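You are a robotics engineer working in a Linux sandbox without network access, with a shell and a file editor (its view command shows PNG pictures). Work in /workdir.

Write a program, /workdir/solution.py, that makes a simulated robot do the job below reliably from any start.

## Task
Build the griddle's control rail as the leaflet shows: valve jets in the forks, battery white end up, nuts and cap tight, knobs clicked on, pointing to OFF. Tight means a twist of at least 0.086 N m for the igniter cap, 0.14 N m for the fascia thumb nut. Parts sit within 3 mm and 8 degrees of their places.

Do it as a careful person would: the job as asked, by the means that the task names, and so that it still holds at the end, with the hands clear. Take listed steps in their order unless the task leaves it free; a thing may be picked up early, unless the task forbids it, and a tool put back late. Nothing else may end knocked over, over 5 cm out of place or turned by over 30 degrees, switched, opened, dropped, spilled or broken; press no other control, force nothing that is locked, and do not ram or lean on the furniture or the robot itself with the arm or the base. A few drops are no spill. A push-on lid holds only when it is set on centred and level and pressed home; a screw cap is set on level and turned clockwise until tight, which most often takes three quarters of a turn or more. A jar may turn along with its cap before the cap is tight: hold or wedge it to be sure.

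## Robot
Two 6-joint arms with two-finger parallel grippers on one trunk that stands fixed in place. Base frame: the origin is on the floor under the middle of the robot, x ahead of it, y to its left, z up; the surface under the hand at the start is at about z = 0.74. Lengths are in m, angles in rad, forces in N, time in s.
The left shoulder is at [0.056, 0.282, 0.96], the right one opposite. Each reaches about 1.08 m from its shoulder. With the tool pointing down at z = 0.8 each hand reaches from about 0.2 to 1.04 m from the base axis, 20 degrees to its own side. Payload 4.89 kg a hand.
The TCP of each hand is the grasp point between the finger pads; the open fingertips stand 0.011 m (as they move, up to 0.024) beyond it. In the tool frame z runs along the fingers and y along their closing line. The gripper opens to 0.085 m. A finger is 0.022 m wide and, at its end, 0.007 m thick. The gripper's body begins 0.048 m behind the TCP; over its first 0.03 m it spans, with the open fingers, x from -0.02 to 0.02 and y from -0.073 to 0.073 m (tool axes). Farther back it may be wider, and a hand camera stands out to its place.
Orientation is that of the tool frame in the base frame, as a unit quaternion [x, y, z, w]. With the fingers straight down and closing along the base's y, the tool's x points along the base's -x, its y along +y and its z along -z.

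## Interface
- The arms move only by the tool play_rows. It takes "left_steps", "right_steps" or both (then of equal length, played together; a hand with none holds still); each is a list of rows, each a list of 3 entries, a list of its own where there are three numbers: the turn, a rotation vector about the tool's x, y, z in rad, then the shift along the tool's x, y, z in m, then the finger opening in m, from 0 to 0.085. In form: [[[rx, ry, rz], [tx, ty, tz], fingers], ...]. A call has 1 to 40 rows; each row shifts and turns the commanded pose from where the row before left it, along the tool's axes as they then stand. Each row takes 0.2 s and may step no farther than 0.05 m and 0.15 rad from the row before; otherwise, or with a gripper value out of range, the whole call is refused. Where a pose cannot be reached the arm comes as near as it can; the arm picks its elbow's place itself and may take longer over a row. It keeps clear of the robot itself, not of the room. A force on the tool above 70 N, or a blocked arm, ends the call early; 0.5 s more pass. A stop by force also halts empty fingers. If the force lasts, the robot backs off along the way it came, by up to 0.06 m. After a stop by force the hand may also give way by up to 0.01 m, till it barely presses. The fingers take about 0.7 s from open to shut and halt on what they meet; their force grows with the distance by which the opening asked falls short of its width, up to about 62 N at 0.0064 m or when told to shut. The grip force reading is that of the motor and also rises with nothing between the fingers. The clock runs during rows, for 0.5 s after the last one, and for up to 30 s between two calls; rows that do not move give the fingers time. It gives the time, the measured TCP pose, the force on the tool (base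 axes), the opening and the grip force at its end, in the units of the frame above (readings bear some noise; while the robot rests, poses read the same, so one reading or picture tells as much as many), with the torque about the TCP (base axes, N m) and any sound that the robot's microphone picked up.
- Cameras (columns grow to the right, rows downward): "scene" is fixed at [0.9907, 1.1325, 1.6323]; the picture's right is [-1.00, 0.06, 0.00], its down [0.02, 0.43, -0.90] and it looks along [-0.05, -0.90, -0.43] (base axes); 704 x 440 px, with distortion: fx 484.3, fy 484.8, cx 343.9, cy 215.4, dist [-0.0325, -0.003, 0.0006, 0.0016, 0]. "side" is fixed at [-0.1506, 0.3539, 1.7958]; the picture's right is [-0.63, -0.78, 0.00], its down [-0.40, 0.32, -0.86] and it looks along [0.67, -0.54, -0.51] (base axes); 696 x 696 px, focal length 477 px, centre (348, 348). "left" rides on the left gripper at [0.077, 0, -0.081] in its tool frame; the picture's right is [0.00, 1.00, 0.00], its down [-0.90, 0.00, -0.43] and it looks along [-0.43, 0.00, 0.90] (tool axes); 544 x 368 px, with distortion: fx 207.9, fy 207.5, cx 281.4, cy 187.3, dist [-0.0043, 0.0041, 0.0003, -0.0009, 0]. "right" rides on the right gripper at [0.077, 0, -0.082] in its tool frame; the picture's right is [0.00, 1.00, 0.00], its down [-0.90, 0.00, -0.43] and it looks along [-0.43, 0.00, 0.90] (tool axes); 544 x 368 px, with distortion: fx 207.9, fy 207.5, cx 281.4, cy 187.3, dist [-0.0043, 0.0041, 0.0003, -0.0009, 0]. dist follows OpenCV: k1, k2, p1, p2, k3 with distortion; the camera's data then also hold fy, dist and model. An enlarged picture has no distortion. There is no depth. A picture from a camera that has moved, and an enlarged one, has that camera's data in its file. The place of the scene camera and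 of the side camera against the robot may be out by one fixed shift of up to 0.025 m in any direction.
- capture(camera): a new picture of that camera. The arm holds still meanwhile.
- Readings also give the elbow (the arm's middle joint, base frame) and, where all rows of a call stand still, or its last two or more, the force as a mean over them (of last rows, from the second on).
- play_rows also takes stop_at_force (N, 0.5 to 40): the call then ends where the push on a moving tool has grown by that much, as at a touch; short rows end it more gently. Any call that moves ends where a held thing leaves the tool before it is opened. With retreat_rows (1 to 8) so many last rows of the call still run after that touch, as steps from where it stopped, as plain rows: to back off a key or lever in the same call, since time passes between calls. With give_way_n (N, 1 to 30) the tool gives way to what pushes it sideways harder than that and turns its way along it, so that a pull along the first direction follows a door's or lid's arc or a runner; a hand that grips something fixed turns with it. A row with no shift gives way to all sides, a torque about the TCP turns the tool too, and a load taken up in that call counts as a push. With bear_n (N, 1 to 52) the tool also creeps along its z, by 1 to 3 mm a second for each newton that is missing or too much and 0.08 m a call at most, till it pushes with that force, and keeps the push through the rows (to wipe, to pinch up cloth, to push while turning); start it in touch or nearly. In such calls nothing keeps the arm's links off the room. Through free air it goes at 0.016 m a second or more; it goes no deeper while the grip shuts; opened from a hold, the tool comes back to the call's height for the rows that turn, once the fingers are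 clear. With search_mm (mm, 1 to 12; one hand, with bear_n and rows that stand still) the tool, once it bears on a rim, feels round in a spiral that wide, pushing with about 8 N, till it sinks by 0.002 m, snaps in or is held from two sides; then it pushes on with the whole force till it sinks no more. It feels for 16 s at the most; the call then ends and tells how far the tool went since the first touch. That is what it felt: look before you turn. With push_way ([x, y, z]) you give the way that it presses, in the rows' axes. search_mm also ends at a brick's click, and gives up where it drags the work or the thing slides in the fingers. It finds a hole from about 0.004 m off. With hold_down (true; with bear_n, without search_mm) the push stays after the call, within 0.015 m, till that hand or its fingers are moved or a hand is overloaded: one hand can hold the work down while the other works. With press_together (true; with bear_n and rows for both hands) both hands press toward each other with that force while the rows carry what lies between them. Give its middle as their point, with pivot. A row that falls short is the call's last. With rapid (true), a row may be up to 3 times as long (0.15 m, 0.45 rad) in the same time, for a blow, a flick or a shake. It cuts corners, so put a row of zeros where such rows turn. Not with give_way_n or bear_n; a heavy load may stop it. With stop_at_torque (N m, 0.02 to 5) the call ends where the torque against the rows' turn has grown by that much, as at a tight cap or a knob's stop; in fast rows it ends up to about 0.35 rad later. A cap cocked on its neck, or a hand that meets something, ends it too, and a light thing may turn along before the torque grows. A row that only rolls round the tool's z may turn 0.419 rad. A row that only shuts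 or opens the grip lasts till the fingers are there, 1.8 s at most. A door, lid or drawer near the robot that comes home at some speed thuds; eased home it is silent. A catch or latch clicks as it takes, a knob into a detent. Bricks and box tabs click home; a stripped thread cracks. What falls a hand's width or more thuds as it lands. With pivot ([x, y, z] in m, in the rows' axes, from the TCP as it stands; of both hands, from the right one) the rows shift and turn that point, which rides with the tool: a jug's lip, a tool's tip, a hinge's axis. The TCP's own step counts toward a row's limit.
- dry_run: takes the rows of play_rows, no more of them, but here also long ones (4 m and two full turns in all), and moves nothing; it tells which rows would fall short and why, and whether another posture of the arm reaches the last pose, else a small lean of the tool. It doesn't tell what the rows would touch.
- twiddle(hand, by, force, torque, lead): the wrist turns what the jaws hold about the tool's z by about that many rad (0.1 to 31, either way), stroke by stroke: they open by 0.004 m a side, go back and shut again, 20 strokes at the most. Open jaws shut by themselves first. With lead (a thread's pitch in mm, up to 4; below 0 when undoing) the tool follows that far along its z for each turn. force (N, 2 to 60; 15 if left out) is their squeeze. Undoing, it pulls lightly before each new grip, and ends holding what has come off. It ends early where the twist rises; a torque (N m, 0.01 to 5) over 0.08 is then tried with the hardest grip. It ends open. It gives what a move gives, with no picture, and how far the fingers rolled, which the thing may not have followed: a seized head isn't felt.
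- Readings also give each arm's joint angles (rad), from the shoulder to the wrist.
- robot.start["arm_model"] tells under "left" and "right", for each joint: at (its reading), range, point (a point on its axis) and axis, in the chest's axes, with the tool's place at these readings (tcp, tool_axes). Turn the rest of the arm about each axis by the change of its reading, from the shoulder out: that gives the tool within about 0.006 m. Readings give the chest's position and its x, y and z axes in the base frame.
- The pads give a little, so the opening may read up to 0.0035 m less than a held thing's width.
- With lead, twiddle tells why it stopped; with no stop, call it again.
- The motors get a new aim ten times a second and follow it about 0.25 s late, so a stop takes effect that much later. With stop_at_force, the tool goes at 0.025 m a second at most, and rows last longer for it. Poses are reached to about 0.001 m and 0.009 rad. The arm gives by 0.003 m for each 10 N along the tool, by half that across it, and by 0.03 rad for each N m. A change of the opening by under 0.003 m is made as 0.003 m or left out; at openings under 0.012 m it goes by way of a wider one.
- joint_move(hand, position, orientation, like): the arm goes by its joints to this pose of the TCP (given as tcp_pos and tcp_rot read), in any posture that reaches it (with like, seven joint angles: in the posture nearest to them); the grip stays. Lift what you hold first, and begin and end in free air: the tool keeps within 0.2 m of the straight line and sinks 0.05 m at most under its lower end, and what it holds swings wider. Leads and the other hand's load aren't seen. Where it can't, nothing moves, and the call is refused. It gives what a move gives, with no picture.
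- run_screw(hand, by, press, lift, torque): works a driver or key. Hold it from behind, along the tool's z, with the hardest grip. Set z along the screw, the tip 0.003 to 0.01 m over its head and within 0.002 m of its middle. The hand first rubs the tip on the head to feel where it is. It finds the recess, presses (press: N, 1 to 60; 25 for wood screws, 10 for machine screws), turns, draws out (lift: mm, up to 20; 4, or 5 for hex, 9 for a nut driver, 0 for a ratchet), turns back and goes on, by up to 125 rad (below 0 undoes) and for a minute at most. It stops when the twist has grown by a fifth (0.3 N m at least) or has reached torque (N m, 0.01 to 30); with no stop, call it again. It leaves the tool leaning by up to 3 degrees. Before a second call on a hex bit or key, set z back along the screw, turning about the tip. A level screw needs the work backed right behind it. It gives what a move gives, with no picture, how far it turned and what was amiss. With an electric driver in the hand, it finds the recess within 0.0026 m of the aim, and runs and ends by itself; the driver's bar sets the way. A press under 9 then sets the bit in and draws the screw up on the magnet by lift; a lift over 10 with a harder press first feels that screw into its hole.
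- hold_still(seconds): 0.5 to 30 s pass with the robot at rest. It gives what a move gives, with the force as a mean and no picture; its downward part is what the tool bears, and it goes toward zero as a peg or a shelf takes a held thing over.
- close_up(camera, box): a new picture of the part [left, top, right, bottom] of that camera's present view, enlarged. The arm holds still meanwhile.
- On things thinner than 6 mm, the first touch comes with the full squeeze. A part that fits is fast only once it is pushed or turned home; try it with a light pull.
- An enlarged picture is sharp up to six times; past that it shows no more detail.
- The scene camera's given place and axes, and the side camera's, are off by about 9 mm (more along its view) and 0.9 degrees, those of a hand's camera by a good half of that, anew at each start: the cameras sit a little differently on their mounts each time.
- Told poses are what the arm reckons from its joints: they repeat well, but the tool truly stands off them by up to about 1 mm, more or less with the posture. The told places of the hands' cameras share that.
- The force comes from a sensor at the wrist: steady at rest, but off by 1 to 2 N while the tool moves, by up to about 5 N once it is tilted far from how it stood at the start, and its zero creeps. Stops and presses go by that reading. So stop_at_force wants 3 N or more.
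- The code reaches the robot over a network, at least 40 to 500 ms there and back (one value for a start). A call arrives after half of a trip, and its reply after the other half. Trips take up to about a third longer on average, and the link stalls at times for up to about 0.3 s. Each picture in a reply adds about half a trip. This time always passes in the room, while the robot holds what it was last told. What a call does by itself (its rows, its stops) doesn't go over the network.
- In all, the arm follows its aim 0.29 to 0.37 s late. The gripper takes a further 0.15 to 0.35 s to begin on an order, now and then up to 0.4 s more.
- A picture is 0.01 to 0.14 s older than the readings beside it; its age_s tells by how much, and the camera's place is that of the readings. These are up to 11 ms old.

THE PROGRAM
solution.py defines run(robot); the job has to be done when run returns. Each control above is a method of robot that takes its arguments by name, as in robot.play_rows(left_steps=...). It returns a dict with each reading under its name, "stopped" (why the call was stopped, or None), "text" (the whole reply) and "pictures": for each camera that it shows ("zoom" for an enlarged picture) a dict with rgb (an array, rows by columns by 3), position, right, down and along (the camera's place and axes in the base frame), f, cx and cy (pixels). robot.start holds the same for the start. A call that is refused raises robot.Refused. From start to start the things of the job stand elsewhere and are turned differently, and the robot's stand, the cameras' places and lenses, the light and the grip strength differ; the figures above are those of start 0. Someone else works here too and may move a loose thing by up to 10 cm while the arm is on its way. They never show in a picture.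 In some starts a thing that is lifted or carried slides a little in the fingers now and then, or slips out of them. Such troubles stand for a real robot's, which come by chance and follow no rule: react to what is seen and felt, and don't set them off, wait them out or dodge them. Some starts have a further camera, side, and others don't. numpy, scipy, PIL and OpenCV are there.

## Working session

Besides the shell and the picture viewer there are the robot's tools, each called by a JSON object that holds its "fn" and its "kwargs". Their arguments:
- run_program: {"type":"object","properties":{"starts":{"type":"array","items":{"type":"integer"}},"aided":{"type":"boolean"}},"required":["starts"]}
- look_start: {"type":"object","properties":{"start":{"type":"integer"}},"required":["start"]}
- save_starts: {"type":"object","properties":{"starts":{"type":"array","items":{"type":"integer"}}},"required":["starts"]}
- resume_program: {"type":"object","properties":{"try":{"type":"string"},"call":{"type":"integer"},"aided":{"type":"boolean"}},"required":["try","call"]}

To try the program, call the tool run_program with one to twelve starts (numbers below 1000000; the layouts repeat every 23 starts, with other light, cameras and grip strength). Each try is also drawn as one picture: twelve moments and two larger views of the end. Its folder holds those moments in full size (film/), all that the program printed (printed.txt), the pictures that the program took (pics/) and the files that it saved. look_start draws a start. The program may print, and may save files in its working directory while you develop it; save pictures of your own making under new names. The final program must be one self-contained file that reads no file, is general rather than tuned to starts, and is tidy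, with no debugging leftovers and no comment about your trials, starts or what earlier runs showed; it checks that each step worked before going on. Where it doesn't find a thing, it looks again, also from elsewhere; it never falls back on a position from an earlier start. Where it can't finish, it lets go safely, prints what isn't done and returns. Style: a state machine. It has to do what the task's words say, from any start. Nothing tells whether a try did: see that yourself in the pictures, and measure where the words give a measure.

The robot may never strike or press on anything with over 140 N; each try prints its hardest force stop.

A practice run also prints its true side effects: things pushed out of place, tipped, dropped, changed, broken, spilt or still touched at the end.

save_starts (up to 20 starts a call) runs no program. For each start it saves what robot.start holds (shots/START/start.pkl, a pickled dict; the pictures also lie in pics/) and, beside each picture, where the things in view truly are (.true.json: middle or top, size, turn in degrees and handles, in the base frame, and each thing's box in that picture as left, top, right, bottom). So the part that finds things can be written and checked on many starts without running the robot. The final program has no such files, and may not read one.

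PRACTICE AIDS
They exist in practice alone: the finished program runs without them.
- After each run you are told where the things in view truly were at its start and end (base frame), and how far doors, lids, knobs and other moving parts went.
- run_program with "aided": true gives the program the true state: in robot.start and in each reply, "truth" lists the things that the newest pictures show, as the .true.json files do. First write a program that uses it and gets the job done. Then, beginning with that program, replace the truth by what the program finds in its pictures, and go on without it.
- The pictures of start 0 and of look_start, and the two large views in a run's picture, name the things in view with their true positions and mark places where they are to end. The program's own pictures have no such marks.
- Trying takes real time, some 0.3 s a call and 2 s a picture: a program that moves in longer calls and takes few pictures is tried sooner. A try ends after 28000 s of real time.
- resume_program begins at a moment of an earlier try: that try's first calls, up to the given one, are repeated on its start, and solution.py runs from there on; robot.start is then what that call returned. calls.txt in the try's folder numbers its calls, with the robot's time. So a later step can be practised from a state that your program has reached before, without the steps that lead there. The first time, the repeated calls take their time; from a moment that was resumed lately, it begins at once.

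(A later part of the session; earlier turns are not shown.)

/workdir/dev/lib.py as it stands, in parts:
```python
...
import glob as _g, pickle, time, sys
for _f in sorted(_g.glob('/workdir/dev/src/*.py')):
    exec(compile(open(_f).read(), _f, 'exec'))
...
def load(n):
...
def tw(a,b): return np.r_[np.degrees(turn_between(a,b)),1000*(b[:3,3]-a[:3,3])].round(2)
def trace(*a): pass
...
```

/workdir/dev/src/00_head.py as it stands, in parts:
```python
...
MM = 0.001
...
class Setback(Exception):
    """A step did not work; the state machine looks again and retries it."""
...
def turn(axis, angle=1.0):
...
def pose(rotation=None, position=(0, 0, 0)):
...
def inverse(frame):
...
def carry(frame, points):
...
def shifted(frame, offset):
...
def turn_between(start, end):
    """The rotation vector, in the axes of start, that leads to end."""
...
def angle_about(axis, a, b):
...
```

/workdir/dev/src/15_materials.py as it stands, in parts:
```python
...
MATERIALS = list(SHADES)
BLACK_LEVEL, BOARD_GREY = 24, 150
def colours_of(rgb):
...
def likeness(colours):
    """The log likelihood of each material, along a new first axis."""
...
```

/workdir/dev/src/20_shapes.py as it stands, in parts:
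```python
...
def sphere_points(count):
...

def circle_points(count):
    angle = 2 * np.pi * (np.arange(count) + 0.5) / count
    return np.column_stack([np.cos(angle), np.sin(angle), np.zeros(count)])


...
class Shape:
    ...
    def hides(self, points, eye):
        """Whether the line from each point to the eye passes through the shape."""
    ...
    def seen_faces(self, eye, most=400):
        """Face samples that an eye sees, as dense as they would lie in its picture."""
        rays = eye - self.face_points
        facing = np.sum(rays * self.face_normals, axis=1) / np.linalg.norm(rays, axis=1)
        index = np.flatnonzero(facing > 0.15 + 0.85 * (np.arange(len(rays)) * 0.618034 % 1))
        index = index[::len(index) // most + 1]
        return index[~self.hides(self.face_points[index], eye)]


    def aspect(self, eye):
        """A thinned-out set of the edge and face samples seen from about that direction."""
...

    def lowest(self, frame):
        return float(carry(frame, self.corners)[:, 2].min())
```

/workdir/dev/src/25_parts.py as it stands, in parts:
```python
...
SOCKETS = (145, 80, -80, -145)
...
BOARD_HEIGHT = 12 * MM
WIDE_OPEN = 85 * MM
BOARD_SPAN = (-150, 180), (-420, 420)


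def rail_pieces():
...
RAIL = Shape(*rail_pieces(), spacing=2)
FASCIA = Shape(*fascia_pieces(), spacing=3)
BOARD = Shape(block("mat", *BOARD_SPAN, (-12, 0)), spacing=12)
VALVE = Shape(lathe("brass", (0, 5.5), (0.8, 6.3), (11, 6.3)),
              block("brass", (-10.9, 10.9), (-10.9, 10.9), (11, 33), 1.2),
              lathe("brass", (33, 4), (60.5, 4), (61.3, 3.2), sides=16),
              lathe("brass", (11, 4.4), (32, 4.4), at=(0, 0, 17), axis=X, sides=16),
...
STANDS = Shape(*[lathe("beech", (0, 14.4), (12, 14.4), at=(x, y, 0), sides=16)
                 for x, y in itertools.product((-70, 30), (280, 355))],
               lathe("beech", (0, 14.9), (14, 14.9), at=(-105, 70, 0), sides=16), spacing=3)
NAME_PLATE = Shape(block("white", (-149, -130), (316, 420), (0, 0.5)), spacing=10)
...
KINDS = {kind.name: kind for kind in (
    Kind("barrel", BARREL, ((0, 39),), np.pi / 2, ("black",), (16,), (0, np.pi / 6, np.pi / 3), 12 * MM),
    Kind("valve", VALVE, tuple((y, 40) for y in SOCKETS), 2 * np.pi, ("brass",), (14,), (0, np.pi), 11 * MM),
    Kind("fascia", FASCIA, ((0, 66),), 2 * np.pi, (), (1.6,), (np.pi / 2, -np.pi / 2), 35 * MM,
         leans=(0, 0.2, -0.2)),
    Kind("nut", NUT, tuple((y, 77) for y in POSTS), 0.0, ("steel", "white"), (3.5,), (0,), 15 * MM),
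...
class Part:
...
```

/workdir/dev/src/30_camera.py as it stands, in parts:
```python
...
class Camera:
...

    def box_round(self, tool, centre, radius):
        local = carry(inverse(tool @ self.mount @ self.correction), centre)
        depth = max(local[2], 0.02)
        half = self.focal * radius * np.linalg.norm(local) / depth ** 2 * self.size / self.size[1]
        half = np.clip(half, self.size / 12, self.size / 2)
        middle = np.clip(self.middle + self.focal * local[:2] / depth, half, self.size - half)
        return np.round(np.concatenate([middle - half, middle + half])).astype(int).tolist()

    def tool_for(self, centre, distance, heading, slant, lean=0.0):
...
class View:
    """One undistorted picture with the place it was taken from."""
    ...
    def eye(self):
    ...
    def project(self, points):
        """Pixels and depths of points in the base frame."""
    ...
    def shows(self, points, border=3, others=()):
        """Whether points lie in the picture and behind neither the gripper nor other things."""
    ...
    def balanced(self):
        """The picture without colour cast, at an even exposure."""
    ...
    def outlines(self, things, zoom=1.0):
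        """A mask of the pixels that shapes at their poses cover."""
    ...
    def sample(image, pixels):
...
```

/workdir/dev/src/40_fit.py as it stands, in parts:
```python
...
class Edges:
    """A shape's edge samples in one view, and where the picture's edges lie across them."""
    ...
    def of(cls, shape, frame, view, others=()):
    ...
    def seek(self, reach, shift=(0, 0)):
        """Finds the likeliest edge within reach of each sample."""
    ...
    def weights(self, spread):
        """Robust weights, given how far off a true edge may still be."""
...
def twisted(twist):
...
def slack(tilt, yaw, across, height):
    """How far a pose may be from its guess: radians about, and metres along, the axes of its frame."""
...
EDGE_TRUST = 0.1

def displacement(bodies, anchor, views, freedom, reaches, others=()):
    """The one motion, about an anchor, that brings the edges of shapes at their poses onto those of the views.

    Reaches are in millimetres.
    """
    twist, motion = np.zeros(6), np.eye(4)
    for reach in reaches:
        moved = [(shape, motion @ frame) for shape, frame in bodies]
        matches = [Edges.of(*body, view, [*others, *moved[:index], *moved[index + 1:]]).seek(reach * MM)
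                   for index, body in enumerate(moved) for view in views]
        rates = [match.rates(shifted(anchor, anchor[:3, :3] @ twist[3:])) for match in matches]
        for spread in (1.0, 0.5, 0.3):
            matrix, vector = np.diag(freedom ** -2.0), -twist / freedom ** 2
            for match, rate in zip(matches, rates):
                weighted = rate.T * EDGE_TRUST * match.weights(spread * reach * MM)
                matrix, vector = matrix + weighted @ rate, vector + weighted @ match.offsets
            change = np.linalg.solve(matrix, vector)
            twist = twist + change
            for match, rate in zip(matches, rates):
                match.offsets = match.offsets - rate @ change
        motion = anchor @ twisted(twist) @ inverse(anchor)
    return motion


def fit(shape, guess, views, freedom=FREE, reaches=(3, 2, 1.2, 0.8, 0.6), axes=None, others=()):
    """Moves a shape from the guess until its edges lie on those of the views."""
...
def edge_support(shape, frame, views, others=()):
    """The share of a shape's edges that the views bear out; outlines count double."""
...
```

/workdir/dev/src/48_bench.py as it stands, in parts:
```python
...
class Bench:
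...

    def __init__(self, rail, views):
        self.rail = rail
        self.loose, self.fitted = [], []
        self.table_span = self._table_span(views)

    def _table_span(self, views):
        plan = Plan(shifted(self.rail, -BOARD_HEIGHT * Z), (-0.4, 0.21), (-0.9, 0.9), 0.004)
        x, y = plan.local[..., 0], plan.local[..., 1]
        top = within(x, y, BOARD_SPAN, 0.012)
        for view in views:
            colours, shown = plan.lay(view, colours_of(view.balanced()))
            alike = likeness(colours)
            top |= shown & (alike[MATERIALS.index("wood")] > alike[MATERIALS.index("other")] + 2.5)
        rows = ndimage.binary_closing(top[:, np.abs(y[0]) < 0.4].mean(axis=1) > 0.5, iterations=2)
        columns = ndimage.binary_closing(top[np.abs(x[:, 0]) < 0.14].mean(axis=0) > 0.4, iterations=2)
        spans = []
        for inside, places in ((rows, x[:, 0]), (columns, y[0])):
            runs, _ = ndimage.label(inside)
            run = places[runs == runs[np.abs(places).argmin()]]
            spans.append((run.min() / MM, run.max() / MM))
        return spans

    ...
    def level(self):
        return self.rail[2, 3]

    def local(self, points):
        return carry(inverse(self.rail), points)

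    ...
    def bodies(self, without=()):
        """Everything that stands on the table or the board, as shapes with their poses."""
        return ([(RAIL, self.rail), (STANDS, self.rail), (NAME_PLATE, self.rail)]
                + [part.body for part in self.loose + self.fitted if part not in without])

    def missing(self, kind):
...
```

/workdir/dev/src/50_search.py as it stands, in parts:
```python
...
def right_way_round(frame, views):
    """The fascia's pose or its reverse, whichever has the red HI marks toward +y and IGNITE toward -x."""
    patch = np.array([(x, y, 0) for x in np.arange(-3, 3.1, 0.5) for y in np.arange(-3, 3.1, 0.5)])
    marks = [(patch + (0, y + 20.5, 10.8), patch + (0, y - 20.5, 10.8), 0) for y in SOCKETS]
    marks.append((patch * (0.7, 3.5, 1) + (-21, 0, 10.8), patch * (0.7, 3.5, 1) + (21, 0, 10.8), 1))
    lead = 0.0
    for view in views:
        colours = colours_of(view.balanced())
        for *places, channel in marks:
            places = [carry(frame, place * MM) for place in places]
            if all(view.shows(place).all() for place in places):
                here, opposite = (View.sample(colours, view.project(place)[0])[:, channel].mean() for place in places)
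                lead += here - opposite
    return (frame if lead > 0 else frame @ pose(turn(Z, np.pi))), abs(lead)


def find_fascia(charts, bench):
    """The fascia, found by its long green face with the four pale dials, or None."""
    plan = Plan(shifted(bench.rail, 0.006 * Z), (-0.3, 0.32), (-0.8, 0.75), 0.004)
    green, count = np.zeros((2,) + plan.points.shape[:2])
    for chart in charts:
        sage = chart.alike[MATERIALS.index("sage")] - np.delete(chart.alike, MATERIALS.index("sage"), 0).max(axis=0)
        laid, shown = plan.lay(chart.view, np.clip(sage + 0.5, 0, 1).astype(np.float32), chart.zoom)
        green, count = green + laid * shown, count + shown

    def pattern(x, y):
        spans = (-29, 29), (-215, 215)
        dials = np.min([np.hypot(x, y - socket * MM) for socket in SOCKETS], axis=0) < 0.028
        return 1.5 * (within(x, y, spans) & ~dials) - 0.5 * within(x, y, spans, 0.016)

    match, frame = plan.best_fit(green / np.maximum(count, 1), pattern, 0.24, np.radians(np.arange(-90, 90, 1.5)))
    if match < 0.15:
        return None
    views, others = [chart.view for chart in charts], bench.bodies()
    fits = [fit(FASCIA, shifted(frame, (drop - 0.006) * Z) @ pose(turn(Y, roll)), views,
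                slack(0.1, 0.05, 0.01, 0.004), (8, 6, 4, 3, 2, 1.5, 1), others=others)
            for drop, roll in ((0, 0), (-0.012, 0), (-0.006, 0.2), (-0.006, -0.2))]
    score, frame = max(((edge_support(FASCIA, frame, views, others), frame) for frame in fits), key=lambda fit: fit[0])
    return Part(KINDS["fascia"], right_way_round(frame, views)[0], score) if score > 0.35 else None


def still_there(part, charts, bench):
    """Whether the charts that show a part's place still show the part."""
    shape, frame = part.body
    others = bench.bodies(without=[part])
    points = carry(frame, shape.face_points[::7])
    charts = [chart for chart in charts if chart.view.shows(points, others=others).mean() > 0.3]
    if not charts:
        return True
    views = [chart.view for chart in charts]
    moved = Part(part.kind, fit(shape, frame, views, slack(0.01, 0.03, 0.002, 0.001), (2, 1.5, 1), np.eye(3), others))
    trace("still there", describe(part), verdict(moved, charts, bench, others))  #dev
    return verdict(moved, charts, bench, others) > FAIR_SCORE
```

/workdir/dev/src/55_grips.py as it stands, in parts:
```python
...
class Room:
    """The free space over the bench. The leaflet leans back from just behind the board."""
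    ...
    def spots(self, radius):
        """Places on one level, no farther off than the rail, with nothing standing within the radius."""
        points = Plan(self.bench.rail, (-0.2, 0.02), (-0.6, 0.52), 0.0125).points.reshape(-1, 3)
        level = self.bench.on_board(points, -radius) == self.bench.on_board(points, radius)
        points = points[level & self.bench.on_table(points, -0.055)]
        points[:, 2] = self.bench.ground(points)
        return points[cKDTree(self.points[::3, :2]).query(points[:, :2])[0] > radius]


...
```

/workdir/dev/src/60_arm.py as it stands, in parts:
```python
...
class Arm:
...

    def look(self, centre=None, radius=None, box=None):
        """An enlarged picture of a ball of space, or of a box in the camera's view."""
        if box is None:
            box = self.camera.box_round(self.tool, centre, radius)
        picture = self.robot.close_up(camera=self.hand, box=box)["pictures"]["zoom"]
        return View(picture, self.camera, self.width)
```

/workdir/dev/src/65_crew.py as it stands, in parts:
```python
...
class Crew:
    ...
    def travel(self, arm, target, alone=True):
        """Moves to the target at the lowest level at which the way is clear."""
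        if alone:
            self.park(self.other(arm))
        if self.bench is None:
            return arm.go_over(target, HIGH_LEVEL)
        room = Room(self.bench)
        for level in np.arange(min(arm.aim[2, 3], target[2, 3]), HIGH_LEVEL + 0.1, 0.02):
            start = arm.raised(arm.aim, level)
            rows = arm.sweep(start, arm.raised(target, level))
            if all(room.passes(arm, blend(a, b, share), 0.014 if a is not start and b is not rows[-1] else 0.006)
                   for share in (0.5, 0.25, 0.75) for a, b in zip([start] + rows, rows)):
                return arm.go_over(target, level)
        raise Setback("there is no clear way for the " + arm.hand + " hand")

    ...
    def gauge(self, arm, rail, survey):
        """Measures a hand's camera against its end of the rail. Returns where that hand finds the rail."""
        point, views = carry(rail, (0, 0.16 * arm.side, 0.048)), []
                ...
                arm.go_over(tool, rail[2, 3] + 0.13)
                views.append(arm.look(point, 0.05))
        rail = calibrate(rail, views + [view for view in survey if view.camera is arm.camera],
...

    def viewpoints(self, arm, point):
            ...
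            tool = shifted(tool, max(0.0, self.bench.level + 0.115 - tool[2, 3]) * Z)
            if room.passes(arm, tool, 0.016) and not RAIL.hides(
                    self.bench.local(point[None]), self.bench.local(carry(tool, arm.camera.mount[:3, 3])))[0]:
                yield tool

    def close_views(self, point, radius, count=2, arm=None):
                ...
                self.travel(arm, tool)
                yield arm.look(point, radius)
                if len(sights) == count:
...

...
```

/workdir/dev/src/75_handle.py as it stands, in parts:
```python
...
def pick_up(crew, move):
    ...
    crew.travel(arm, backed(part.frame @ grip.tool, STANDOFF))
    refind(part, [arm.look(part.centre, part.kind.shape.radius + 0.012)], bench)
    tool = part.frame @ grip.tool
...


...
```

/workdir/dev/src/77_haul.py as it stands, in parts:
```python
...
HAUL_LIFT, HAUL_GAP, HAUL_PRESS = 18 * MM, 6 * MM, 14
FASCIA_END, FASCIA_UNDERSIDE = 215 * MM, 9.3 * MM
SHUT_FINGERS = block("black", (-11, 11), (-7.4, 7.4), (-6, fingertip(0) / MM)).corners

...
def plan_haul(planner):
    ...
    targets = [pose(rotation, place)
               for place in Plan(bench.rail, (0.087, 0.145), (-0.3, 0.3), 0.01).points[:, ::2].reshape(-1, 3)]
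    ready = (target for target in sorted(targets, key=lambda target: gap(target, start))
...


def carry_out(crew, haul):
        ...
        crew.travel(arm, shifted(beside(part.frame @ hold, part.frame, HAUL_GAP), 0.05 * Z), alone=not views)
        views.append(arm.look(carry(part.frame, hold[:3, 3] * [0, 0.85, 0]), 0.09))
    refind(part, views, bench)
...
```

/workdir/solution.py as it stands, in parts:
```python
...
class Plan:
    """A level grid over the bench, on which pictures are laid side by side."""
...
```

View /workdir/runs/013_start0/film.png

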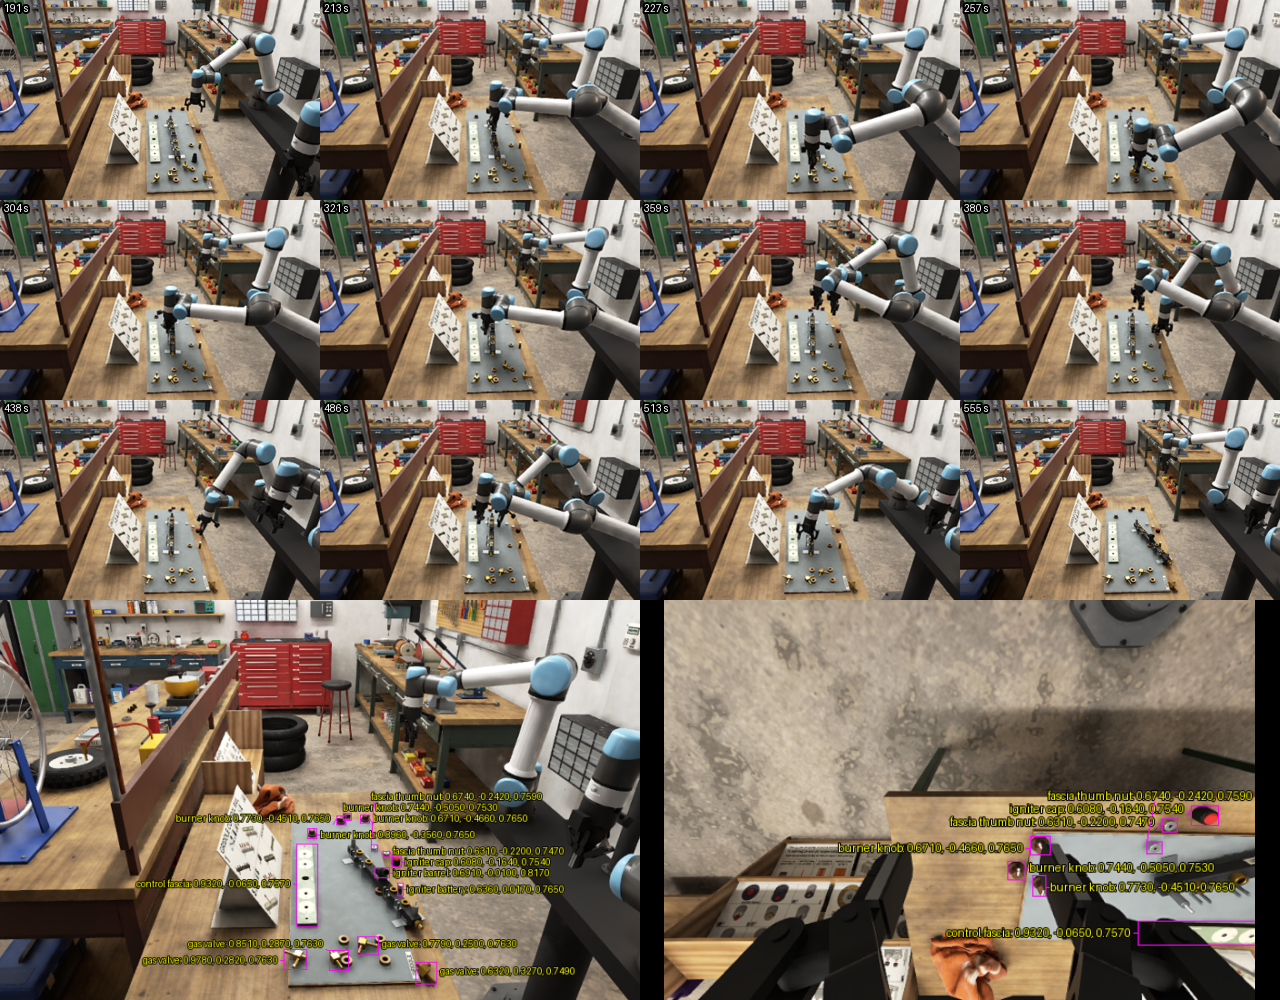

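```bash
cd /workdir/runs; head -3 012_start0/calls.txt; sed -n 108,118p 012_start0/calls.txt; wc -l 012_start0/calls.txt 013_start0/calls.txt; diff <(cut -c1-60 012_start0/calls.txt) <(cut -c1-60 013_start0/calls.txt) | head -20; cat 013_start0/log.txt | cut -c1-300 | head -30; cat 013_start0/printed.txt | head
```

```text
1 2.3 s play_rows
2 5.4 s play_rows
3 5.5 s close_up
108 185.0 s play_rows
109 187.9 s play_rows
110 188.0 s close_up
111 190.8 s play_rows
112 190.9 s close_up
113 192.0 s hold_still
114 195.3 s play_rows
115 199.5 s play_rows
116 199.6 s close_up
117 201.6 s play_rows
118 204.7 s play_rows
  300 012_start0/calls.txt
  303 013_start0/calls.txt
  603 total
140,300c140,303
< 140 242.2 s play_rows
< 141 242.3 s close_up
< 142 243.9 s play_rows
< 143 245.0 s play_rows
< 144 246.1 s play_rows
< 145 248.1 s play_rows
< 146 255.5 s play_rows
< 147 257.2 s play_rows
< 148 258.9 s play_rows
< 149 260.4 s play_rows
< 150 261.9 s play_rows
< 151 262.0 s close_up
< 152 267.2 s play_rows
< 153 267.3 s close_up
< 154 268.5 s play_rows
< 155 271.6 s play_rows
< 156 272.6 s play_rows
< 157 274.2 s play_rows
< 158 275.7 s play_rows
[1]    > hold_still r {'seconds': 0.5} [734.8  75.7 840.2] F [ 1.3 -0.8  0.5] M [0.09 0.22 0.05] w 0.0681 stops so far: 1, the hardest at 70 N
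[301] HAVE knob [ 742.6 -506.1  753.5] yaw 178.2 tilt 0.0 s 0.00
[301] HAVE knob [ 668.6 -472.5  765.4] yaw -149.3 tilt 0.0 s 0.00
[301] HAVE cap [ 606.8 -165.1  754.2] yaw 0.9 tilt 0.0 s 0.00
[301] HAVE knob [ 771.2 -455.2  765.2] yaw -1.1 tilt 0.0 s 0.00
[301] HAVE knob [ 892.6 -358.1  765.6] yaw -70.8 tilt 0.0 s 0.00
[301] HAVE battery [635.3  16.8 766. ] yaw -8.2 tilt 0.0 s 0.00
[301] HAVE nut [ 629.6 -221.6  747.1] yaw -2.3 tilt 0.0 s 0.00
[301] HAVE nut [ 668.8 -248.3  759. ] yaw 0.1 tilt 0.0 s 0.00
[301] MOVE nut [ 629.6 -221.6  747.1] yaw -2.3 tilt 0.0 s 0.00 left True [0.7941 0.1291 0.8295]
[302]    . 20 r  [ 482.1 -601.7 1048.4] F [1.5 0.4 0.3] M [-0.05  0.22 -0.01] w 0.0681 stops so far: 1, the hardest at 70 N
[303]    . 2 r  [ 480.3 -600.1 1050.3] F [ 1.   0.2 -0.5] M [-0.02  0.13 -0.01] w 0.0681 stops so far: 1, the hardest at 70 N
[303] SETBACK a pose on the way is out of reach
Traceback (most recent call last):
  File "solution.py", line 2166, in fetch
    trace('MOVE',describe(move.part),move.arm.hand,move.final,move.target[:3,3]); pick_up(crew,move)
                                                                                  ~~~~~~~^^^^^^^^^^^
  File "solution.py", line 1839, in pick_up
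    crew.travel(arm, backed(part.frame @ grip.tool, STANDOFF))
    ~~~~~~~~~~~^^^^^^^^^^^^^^^^^^^^^^^^^^^^^^^^^^^^^^^^^^^^^^^
  File "solution.py", line 1527, in travel
    rows = arm.sweep(start, arm.raised(target, level))
  File "solution.py", line 1428, in sweep
```

```bash
cd /workdir/dev
sed -n 138,143p ../runs/013_start0/calls.txt; ls ../data ../runs; cat > _p.py <<'EOF'
import pickle,glob,numpy as np,json
for f in sorted(glob.glob('/workdir/data/[0-9]*.pkl')):
    d=pickle.load(open(f,'rb')); t0=d['start']['truth']; seen=set()
    n=int(f.split('/')[-1][:-4]); allt=list(t0)
    for k,v in enumerate(d['views']):
        for t in v.get('truth') or []:
            dist=min([np.linalg.norm(np.subtract(t['centre'],u['centre'])) for u in t0 if u['name']==t['name']] or [9])
            if dist>0.004 and (t['name'],tuple(t['centre'])) not in seen:
                seen.add((t['name'],tuple(t['centre']))); print(n,k,v.get('tag'),t['name'],t['centre'],round(dist,3),t['yaw'],t['tilt'])
    print(n,len(d['views']))
EOF
python3 _p.py
```

```text
138 234.5 s play_rows
139 236.0 s play_rows
140 237.8 s play_rows
141 237.9 s close_up
142 239.4 s play_rows
143 240.5 s play_rows
../data:
0.pkl
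11.pkl
14.pkl
17.pkl
19.pkl
3.pkl
cal.pk
cal2.pk
colours.pk

../runs:
003_start0
004_start0
005_start0
006_start0
007_start0
007_start14
007_start3
008_start0
008_start11
008_start14
008_start17
008_start19
008_start3
009_start0
009_start16
010_start0
011_start0
012_start0
013_start0Traceback (most recent call last):
  File "/workdir/dev/_p.py", line 7, in <module>
    dist=min([np.linalg.norm(np.subtract(t['centre'],u['centre'])) for u in t0 if u['name']==t['name']] or [9])
                                                                                             ~^^^^^^^^
TypeError: string indices must be integers, not 'str'
```

```bash
cd /workdir/dev; cat > _p.py <<'EOF'
import pickle,glob,numpy as np,json
def L(t): return t['things'] if isinstance(t,dict) and 'things' in t else (sum([L(x) for x in t.values()],[]) if isinstance(t,dict) else list(t))
for f in sorted(glob.glob('/workdir/data/[0-9]*.pkl')):
    d=pickle.load(open(f,'rb')); n=int(f.split('/')[-1][:-4]); seen=set()
    t0=[]
    for g in glob.glob(f'/workdir/shots/{n}/pics/*.true.json'): t0+=json.load(open(g))['things']
    for k,v in enumerate(d['views']):
        for t in L(v.get('truth') or []):
            if not isinstance(t,dict): continue
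            dist=min([np.linalg.norm(np.subtract(t['centre'],u['centre'])) for u in t0 if u['name']==t['name']] or [9])
            if dist>0.004 and (t['name'],tuple(t['centre'])) not in seen:
                seen.add((t['name'],tuple(t['centre']))); print(n,k,v.get('tag'),t['name'],t['centre'],round(dist,3),t['yaw'],t['tilt'])
    print(n,len(d['views']),list(d['views'][0]))
EOF
python3 _p.py; sed -n '/^\[13[6-9]\]/p;/^\[14[01]\]/p' ../runs/012_start0/log.txt | cut -c1-250
```

```text
[136]    > 13 l {'stop_at_force': 5} [852.7 268.4 791. ] F [0.2 0.2 0.5] M [-0.03  0.03  0.04] w 0.0304 
[137]    . 2 l  [852.8 268.4 791.2] F [0.3 0.1 0.4] M [-0.02  0.05  0.04] w 0.0304 
[138]    . 1 l  [852.8 268.4 791.2] F [ 0.1 -0.1  0.5] M [-0.02  0.03  0.04] w 0.0221 
[138] shut 0.0218 0.0221
[139]    . 4 l  [852.4 268.4 820.5] F [ 0.1  0.  -1.3] M [-0.01  0.04  0.02] w 0.0221 
[140]    . 27 l  [763.6  14.3 863.5] F [ 0.1 -0.2 -0.4] M [0.02 0.02 0.04] w 0.0221 
[141]    * close_up left t=None
[141] hold 0.75 False [-0.08 -0.04  0.03 -0.14  0.07 -0.4 ]
[141] hold 0.86 True [ 0.08  0.63  0.05 -1.59  0.1   1.42]
[141] seat [-0.   -0.   -0.    0.24  0.74  0.84]
[141] seat [-0.    0.   -0.    0.26  0.7   0.84]Traceback (most recent call last):
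  File "/workdir/dev/_p.py", line 8, in <module>
    for t in L(v.get('truth') or []):
             ~^^^^^^^^^^^^^^^^^^^^^^
  File "/workdir/dev/_p.py", line 2, in L
    def L(t): return t['things'] if isinstance(t,dict) and 'things' in t else (sum([L(x) for x in t.values()],[]) if isinstance(t,dict) else list(t))
                                                                                    ~^^^
  File "/workdir/dev/_p.py", line 2, in L
    def L(t): return t['things'] if isinstance(t,dict) and 'things' in t else (sum([L(x) for x in t.values()],[]) if isinstance(t,dict) else list(t))
                                                                                                                                             ~~~~^^^
TypeError: 'float' object is not iterable
```

```bash
cd /workdir/dev; cp -r src /tmp/src_before_sm; python3 - <<'EOF'
import re
def sub(f,a,b,n=1):
    s=open('src/'+f).read(); assert s.count(a)>=1,(f,a); assert n==0 or s.count(a)==n,(f,a,s.count(a)); open('src/'+f,'w').write(s.replace(a,b))
# valve model
sub('25_parts.py','(11, 33), 1.2),','(11, 33), 1.8),')
sub('25_parts.py','(33, 4), (60.5, 4), (61.3, 3.2), sides=16','(33, 4), (60.3, 4), (61.3, 3), sides=16')
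# zoom boxes from points
sub('30_camera.py','''    def box_round(self, tool, centre, radius):
        local = carry(inverse(tool @ self.mount @ self.correction), centre)
        depth = max(local[2], 0.02)
        half = self.focal * radius * np.linalg.norm(local) / depth ** 2 * self.size / self.size[1]
        half = np.clip(half, self.size / 12, self.size / 2)
        middle = np.clip(self.middle + self.focal * local[:2] / depth, half, self.size - half)
        return np.round(np.concatenate([middle - half, middle + half])).astype(int).tolist()
''','''    def box_round(self, tool, points):
        """The part of the camera's view that holds the points."""
        local = carry(inverse(tool @ self.mount @ self.correction), points)
        pixels = np.clip(self.middle + self.focal * local[:, :2] / np.maximum(local[:, 2:], 0.02), 0, self.size)
        half = max(np.max(np.ptp(pixels, axis=0) / self.size), 1 / 6) * self.size / 2
        middle = np.clip((pixels.min(axis=0) + pixels.max(axis=0)) / 2, half, self.size - half)
        return np.round(np.concatenate([middle - half, middle + half])).astype(int).tolist()
''')
sub('20_shapes.py','''def circle_points(count):''','''def ball(centre, radius):
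    return centre + radius * sphere_points(60)


def circle_points(count):''')
sub('20_shapes.py','''        return index[~self.hides(self.face_points[index], eye)]


    def aspect''','''        return index[~self.hides(self.face_points[index], eye)]

    def aspect''')
sub('20_shapes.py','''    def lowest(self, frame):''','''    def surround(self, frame, margin):
        """Points that enclose the shape at a pose, with a margin."""
        return np.vstack([carry(frame, self.corners) + margin * way for way in (X, Y, Z, -X, -Y, -Z)])

    def lowest(self, frame):''')
sub('60_arm.py','''    def look(self, centre=None, radius=None, box=None):
        """An enlarged picture of a ball of space, or of a box in the camera's view."""
        if box is None:
            box = self.camera.box_round(self.tool, centre, radius)
''','''    def look(self, *clouds, box=None):
        """An enlarged picture that holds clouds of points, or of a box in the camera's view."""
        if box is None:
            box = self.camera.box_round(self.tool, np.vstack(clouds))
''')
sub('65_crew.py','arm.look(point, 0.05)','arm.look(ball(point, 0.054))')
sub('65_crew.py','yield arm.look(point, radius)','yield arm.look(ball(point, radius))')
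sub('75_handle.py','arm.look(part.centre, part.kind.shape.radius + 0.012)','arm.look(part.kind.shape.surround(part.frame, 0.02))')
sub('77_haul.py','arm.look(carry(part.frame, hold[:3, 3] * [0, 0.85, 0]), 0.09)','arm.look(ball(carry(part.frame, hold[:3, 3] * [0, 0.85, 0]), 0.09))')
# board and rail apart
sub('48_bench.py','''    def __init__(self, rail, views):
        self.rail = rail
''','''    def __init__(self, board, rail, views):
        self.board, self.rail = board, rail
''')
sub('48_bench.py','Plan(shifted(self.rail, -BOARD','Plan(shifted(self.board, -BOARD')
sub('48_bench.py','return self.rail[2, 3]','return self.board[2, 3]')
sub('48_bench.py','return carry(inverse(self.rail), points)','return carry(inverse(self.board), points)')
sub('48_bench.py','''        return ([(RAIL, self.rail), (STANDS, self.rail), (NAME_PLATE, self.rail)]
                + [part.body for part in self.loose + self.fitted if part not in without])
''','''        return ([(RAIL, self.rail), (STANDS, self.board), (NAME_PLATE, self.board)]
                + [part.body for part in self.loose + self.fitted if part not in without])

    def assembly(self):
        return [(RAIL, self.rail)] + [part.body for part in self.fitted]

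    def move_assembly(self, motion):
        """Takes note that the rail, which only stands on the board, has slid with all that is on it."""
        rail = motion @ self.rail
        rail = pose(turn(Z, angle_about(Z, X, rail[:3, 0])), (rail[0, 3], rail[1, 3], self.level))
        for part in self.fitted:
            part.frame = rail @ inverse(self.rail) @ part.frame
        self.rail = rail
''')
sub('55_grips.py','Plan(self.bench.rail, (-0.2','Plan(self.bench.board, (-0.2')
sub('77_haul.py','Plan(bench.rail, (0.087','Plan(bench.board, (0.087')
sub('65_crew.py','''not RAIL.hides(
                    self.bench.local(point[None]), self.bench.local(carry(tool, arm.camera.mount[:3, 3])))[0]:''','''not RAIL.hides(
                    carry(to_rail, point[None]), carry(to_rail @ tool, arm.camera.mount[:3, 3]))[0]:''')
sub('65_crew.py','''        room = Room(self.bench)
        for lean, (heading''','''        room, to_rail = Room(self.bench), inverse(self.bench.rail)
        for lean, (heading''')
EOF
cat > src/45_rail.py <<'EOF'

# --------------------------------------------------------------------------
# Finding the board and the rail, and measuring the cameras against them
# --------------------------------------------------------------------------

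class Grid:
    """A level grid over the bench, on which pictures are laid side by side."""

    def __init__(self, frame, x_span, y_span, pitch):
        self.pitch = pitch
        self.local = np.stack(np.meshgrid(np.arange(*x_span, pitch), np.arange(*y_span, pitch), [0.0],
                                          indexing="ij"), axis=-1)[:, :, 0]
        self.points = carry(frame, self.local)

    def lay(self, view, image):
        """An image of the view, of any size, as it falls on the grid, and the cells that it shows."""
        pixels, _ = view.project(self.points)
        inside = np.all((pixels > 1) & (pixels < view.size - 2), axis=-1)
        hidden = View.sample(cv2.dilate(view.outlines(view.blockers), np.ones((9, 9), np.uint8)), pixels)
        return View.sample(image, (pixels + 0.5) * image.shape[1] / view.size[0] - 0.5), inside & (hidden == 0)

    def mosaic(self, views, images):
        laid = [self.lay(view, image.astype(np.float32)) for view, image in zip(views, images)]
        return sum(image * shown for image, shown in laid) / np.maximum(sum(shown for _, shown in laid), 1)

    def best_fit(self, image, pattern, reach, yaws):
        """The match and the pose at which a pattern, a function of its own x and y, fits an image on the grid best."""
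        half = int(reach / self.pitch)
        x, y = np.mgrid[-half:half + 1, -half:half + 1] * self.pitch
        best = -np.inf, None
        for yaw in yaws:
            kernel = pattern(x * np.cos(yaw) + y * np.sin(yaw), y * np.cos(yaw) - x * np.sin(yaw)).astype(np.float32)
            match = cv2.filter2D(image.astype(np.float32), -1, kernel / np.abs(kernel).sum(),
                                 borderType=cv2.BORDER_CONSTANT)
            if match.max() > best[0]:
                best = float(match.max()), pose(turn(Z, yaw), self.points.reshape(-1, 3)[match.argmax()])
        return best


def within(x, y, spans, margin=0.0):
    (x_low, x_high), (y_low, y_high) = np.array(spans) * MM
    return (x > x_low - margin) & (x < x_high + margin) & (y > y_low - margin) & (y < y_high + margin)


def off_sockets(x, y):
    return np.min([np.hypot(x, y - socket * MM) for socket in SOCKETS], axis=0)


def find_board(views, table):
    """The board's rough pose. It is a grey oblong on warmer wood."""
    grid = Grid(pose(None, (0, 0, table + BOARD_HEIGHT)), (0.4, 1.25), (-0.9, 0.9), 0.005)
    colours = {view: colours_of(view.rgb) for view in views}
    coolest = {}
    for camera in {view.camera for view in views}:
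        laid = [grid.lay(view, colours[view]) for view in views if view.camera is camera]
        lit = np.concatenate([image[shown & (image[..., 2] > -0.4)] for image, shown in laid])
        coolest[camera] = np.percentile(lit[:, 0] - lit[:, 1], 10)
    grey = [np.clip(1.5 - (colours[view] @ [1, -1, 0] - coolest[view.camera]) / 0.16, -1, 1) for view in views]
    match, frame = grid.best_fit(
        grid.mosaic(views, grey),
        lambda x, y: 2.0 * within(x, y, BOARD_SPAN) - within(x, y, BOARD_SPAN, 0.04) - within(x, y, BOARD_SPAN, -0.04),
        0.52, np.radians(np.arange(-30, 31, 2)))
    if match < 0.4:
        raise Setback("the board was not found")
    return frame


def balance(camera, views, board):
    """Sets a camera's gains so that the board looks neutral."""
    grid = Grid(board, *np.array(BOARD_SPAN) * 0.9 * MM, 0.005)
    laid = [grid.lay(view, view.rgb) for view in views if view.camera is camera]
    camera.gains = BOARD_GREY / np.median(np.concatenate([rgb[shown] for rgb, shown in laid]), axis=0)


def find_bar(views, board):
    """The bare rail's rough pose, by its long black bar."""
    top, spans = 39 * MM, ((-16, 16), (-210, 210))
    grid = Grid(shifted(board, top * Z), (-0.2, 0.22), (-0.45, 0.45), 0.003)
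    dark = [np.clip(-2.5 * colours_of(view.balanced())[..., 2] - 1.4, 0, 1) for view in views]

    def pattern(x, y):
        black = within(x, y, spans) & (off_sockets(x, y) > 0.013) & (np.abs(y) > 0.016)
        return 1.6 * black - 0.6 * within(x, y, spans, 0.02)

    match, frame = grid.best_fit(grid.mosaic(views, dark), pattern, 0.24, np.radians(np.arange(-50, 51, 1)))
    trace("bar", match, tw(np.eye(4), frame))  #dev
    if match < 0.12:
        raise Setback("the rail was not found")
    return shifted(frame, -top * Z)


MOUNT_SLACK = slack(0.012, 0.012, 0.005, 0.008)
RAIL_SLACK = slack(0.001, 0.03, 0.02, 0.01)
LEVEL_MOTIONS = [2, 3, 4]


def calibrate(board, rail, views, reaches):
    """Refines the poses of the board and the rail and the mounts of the views' cameras together.

    The unknowns are a twist of the rail with the board, a level one of the board alone, and one for each camera.
    """
    cameras = list(dict.fromkeys(view.camera for view in views))
    spreads = np.concatenate([RAIL_SLACK, RAIL_SLACK[LEVEL_MOTIONS]] + [MOUNT_SLACK] * len(cameras))
    for reach in reaches:
        terms = []
        for view, (shape, frame) in itertools.product(views, ((RAIL, rail), (BOARD, board))):
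            match = Edges.of(shape, frame, view, [(RAIL, rail)] * (shape is BOARD)).seek(reach * MM)
            rates = [match.rates(rail), match.rates(board)[:, LEVEL_MOTIONS] * (shape is BOARD)]
            rates += [-match.rates(view.frame) * (camera is view.camera) for camera in cameras]
            terms.append((match, np.hstack(rates)))
        so_far = np.concatenate([turn_between(np.eye(4), rail) * [1, 1, 0], np.zeros(6)] + [
            np.r_[turn_between(np.eye(4), camera.correction), camera.correction[:3, 3]] for camera in cameras])
        change = robust_step(terms, so_far, spreads, reach)
        board = rail @ twisted(change[:6]) @ inverse(rail) @ board @ twisted(np.r_[0, 0, change[6:9], 0])
        rail = rail @ twisted(change[:6])
        for camera, twist in zip(cameras, change[9:].reshape(-1, 6)):
            camera.correction = camera.correction @ twisted(twist)
    return board, rail
EOF
python3 - <<'EOF'
import re,glob
def sub(f,a,b,n=1):
    f='/workdir/dev/src/'+f
    s=open(f).read(); assert s.count(a)>=1,(f,a); assert n==0 or s.count(a)==n,(f,a,s.count(a)); open(f,'w').write(s.replace(a,b))
sub('40_fit.py','''def displacement(bodies''','''def robust_step(terms, so_far, spreads, reach):
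    """The change of some unknowns that best closes the offsets of edges, each given with its rates.

    The unknowns, which have changed so far already, are held to their spreads.
    """
    total = np.zeros(len(spreads))
    for share in (1.0, 0.55, 0.3):
        matrix, vector = np.diag(spreads ** -2.0), -(so_far + total) / spreads ** 2
        for match, rates in terms:
            weighted = rates.T * EDGE_TRUST * match.weights(share * reach * MM)
            matrix, vector = matrix + weighted @ rates, vector + weighted @ match.offsets
        change = np.linalg.solve(matrix, vector)
        total += change
        for match, rates in terms:
            match.offsets = match.offsets - rates @ change
    return total


def displacement(bodies''')
sub('40_fit.py','''        rates = [match.rates(shifted(anchor, anchor[:3, :3] @ twist[3:])) for match in matches]
        for spread in (1.0, 0.5, 0.3):
            matrix, vector = np.diag(freedom ** -2.0), -twist / freedom ** 2
            for match, rate in zip(matches, rates):
                weighted = rate.T * EDGE_TRUST * match.weights(spread * reach * MM)
                matrix, vector = matrix + weighted @ rate, vector + weighted @ match.offsets
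            change = np.linalg.solve(matrix, vector)
            twist = twist + change
            for match, rate in zip(matches, rates):
                match.offsets = match.offsets - rate @ change
''','''        pivot = shifted(anchor, anchor[:3, :3] @ twist[3:])
        twist = twist + robust_step([(match, match.rates(pivot)) for match in matches], twist, freedom, reach)
''')
for f in ('48_bench.py','50_search.py','55_grips.py','77_haul.py'):
    p='/workdir/dev/src/'+f; s=open(p).read(); s=s.replace('Plan(','Grid('); s=re.sub(r'\bplan(\.| = Grid)',r'grid\1',s); open(p,'w').write(s)
sub('50_search.py',s[0:0]+open('/workdir/dev/src/50_search.py').read().split('def find_fascia')[1].split('def still_there')[0],'''(views, bench, heights, others):
    """The fascia, with its face at about one of those heights over the board, or None.

    It is found by its long green face with the four pale dials.
    """
    def pattern(x, y):
        spans = (-29, 29), (-215, 215)
        return 1.5 * (within(x, y, spans) & (off_sockets(x, y) > 0.028)) - 0.5 * within(x, y, spans, 0.016)

    sage, green, found = MATERIALS.index("sage"), [], []
    for view in views:
        alike = likeness(colours_of(cv2.pyrDown(view.balanced())))
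        green.append(np.clip(alike[sage] - np.delete(alike, sage, 0).max(axis=0) + 0.5, 0, 1))
    for height in heights:
        grid = Grid(shifted(bench.board, height * Z), (-0.3, 0.32), (-0.8, 0.75), 0.004)
        found.append(grid.best_fit(grid.mosaic(views, green), pattern, 0.24, np.radians(np.arange(-90, 90, 1.5))))
    trace("fascia matches", [round(match, 2) for match, _ in found])  #dev
    fits = [fit(FASCIA, shifted(frame, (drop - FASCIA_TOP) * Z) @ pose(turn(Y, roll)), views,
                slack(0.1, 0.05, 0.01, 0.004), (8, 6, 4, 3, 2, 1.5, 1), others=others)
            for match, frame in found if match > 0.15
            for drop, roll in ((0.005, 0), (-0.007, 0), (0, 0.2), (0, -0.2))]
    best = max((Part(KINDS["fascia"], frame, edge_support(FASCIA, frame, views, others)) for frame in fits),
               key=lambda part: part.score, default=None)
    if best is None or best.score < 0.35:
        return None
    best.frame = right_way_round(best.frame, views)
    return best


''')
sub('50_search.py','return (frame if lead > 0 else frame @ pose(turn(Z, np.pi))), abs(lead)','return frame if lead > 0 else frame @ pose(turn(Z, np.pi))')
sub('25_parts.py','BOARD_SPAN = (-150, 180), (-420, 420)\n','BOARD_SPAN = (-150, 180), (-420, 420)\nFASCIA_END, FASCIA_TOP, FASCIA_UNDERSIDE = 215 * MM, 10.8 * MM, 9.3 * MM\n')
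sub('77_haul.py','FASCIA_END, FASCIA_UNDERSIDE = 215 * MM, 9.3 * MM\n','')
EOF
grep -n "plan\b" src/48* src/50* src/55* | head; cat _h.py | head -30; grep -n "calibrate\|Bench(" *.py exp/*.py | cut -c1-200
```

```text
from lib import *
NM={'gas valve':'valve','igniter barrel':'barrel','igniter battery':'battery','igniter cap':'cap','fascia thumb nut':'nut','burner knob':'knob'}
for n in map(int,sys.argv[1:]):
    d=load2(n); sv=[v['view'] for v in d['views'] if v['tag']=='survey']
    B=Bench(d['rail'],sv)
    t=[t for t in d['truth'] if t['name']=='control fascia'][0]; B.loose.append(Part(KINDS['fascia'],pose(turn(Z,np.radians(t['yaw']+90)),[*t['centre'][:2],t['foot_top_z'][0]])))
    t0=time.time(); ch=[Chart(v,B,B.bodies()) for v in sv]; seeds=sorted([s for c in ch for s in c.seeds()],key=lambda s:-s.promise)
    T=[t for t in d['truth'] if t['name'] in NM]
    print(n,np.round(B.table_span).tolist(),len(seeds),round(time.time()-t0,1))
    used=set()
    for t in T:
        ss=[(i,s) for i,s in enumerate(seeds) if np.linalg.norm((s.point-t['centre'])[:2])<.025]; used|={i for i,s in ss}
        print('  ',NM[t['name']],[(int(1000*np.linalg.norm((s.point-t['centre'])[:2])),round(float(s.promise),2),'/'.join(k.name[:3] for k in s.kinds)) for i,s in ss])
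    print('   false',[(np.round(B.local(s.point)[:2],2).tolist(),round(float(s.promise),2),s.kinds[0].name[:3]) for i,s in enumerate(seeds) if i not in used])
    ims=[]
    for c in ch:
        im=c.view.rgb.copy(); m=cv2.resize(c.odd.astype(np.uint8),c.view.size,interpolation=0)>0; im[m]=im[m]//2+np.uint8([127,0,127]); ims.append(im)
    tile(ims,2,scale=.8)
_f.py:6:    R0=calibrate(find_board(sv,0.74),sv,(16,12,9,6,4,3))
_f.py:9:        R=calibrate(R0,s+cv,(6,4,3,2,1.5)); R=calibrate(R,s+cv,(1.2,1,0.8,0.6,0.6)); balance(d['cams'][h],sv,R)
_h.py:5:    B=Bench(d['rail'],sv)
_i.py:6:    B=Bench(d['rail'],sv)
exp/e1.py:3:    rail=calibrate(find_board(views,TABLE_LEVEL),views,(16,12,9,6,4,3))
exp/e1.py:9:    crew.bench=Bench(pose(turn(Z,np.arctan2(-d[0],d[1])),np.mean(ends,0)),views)
```

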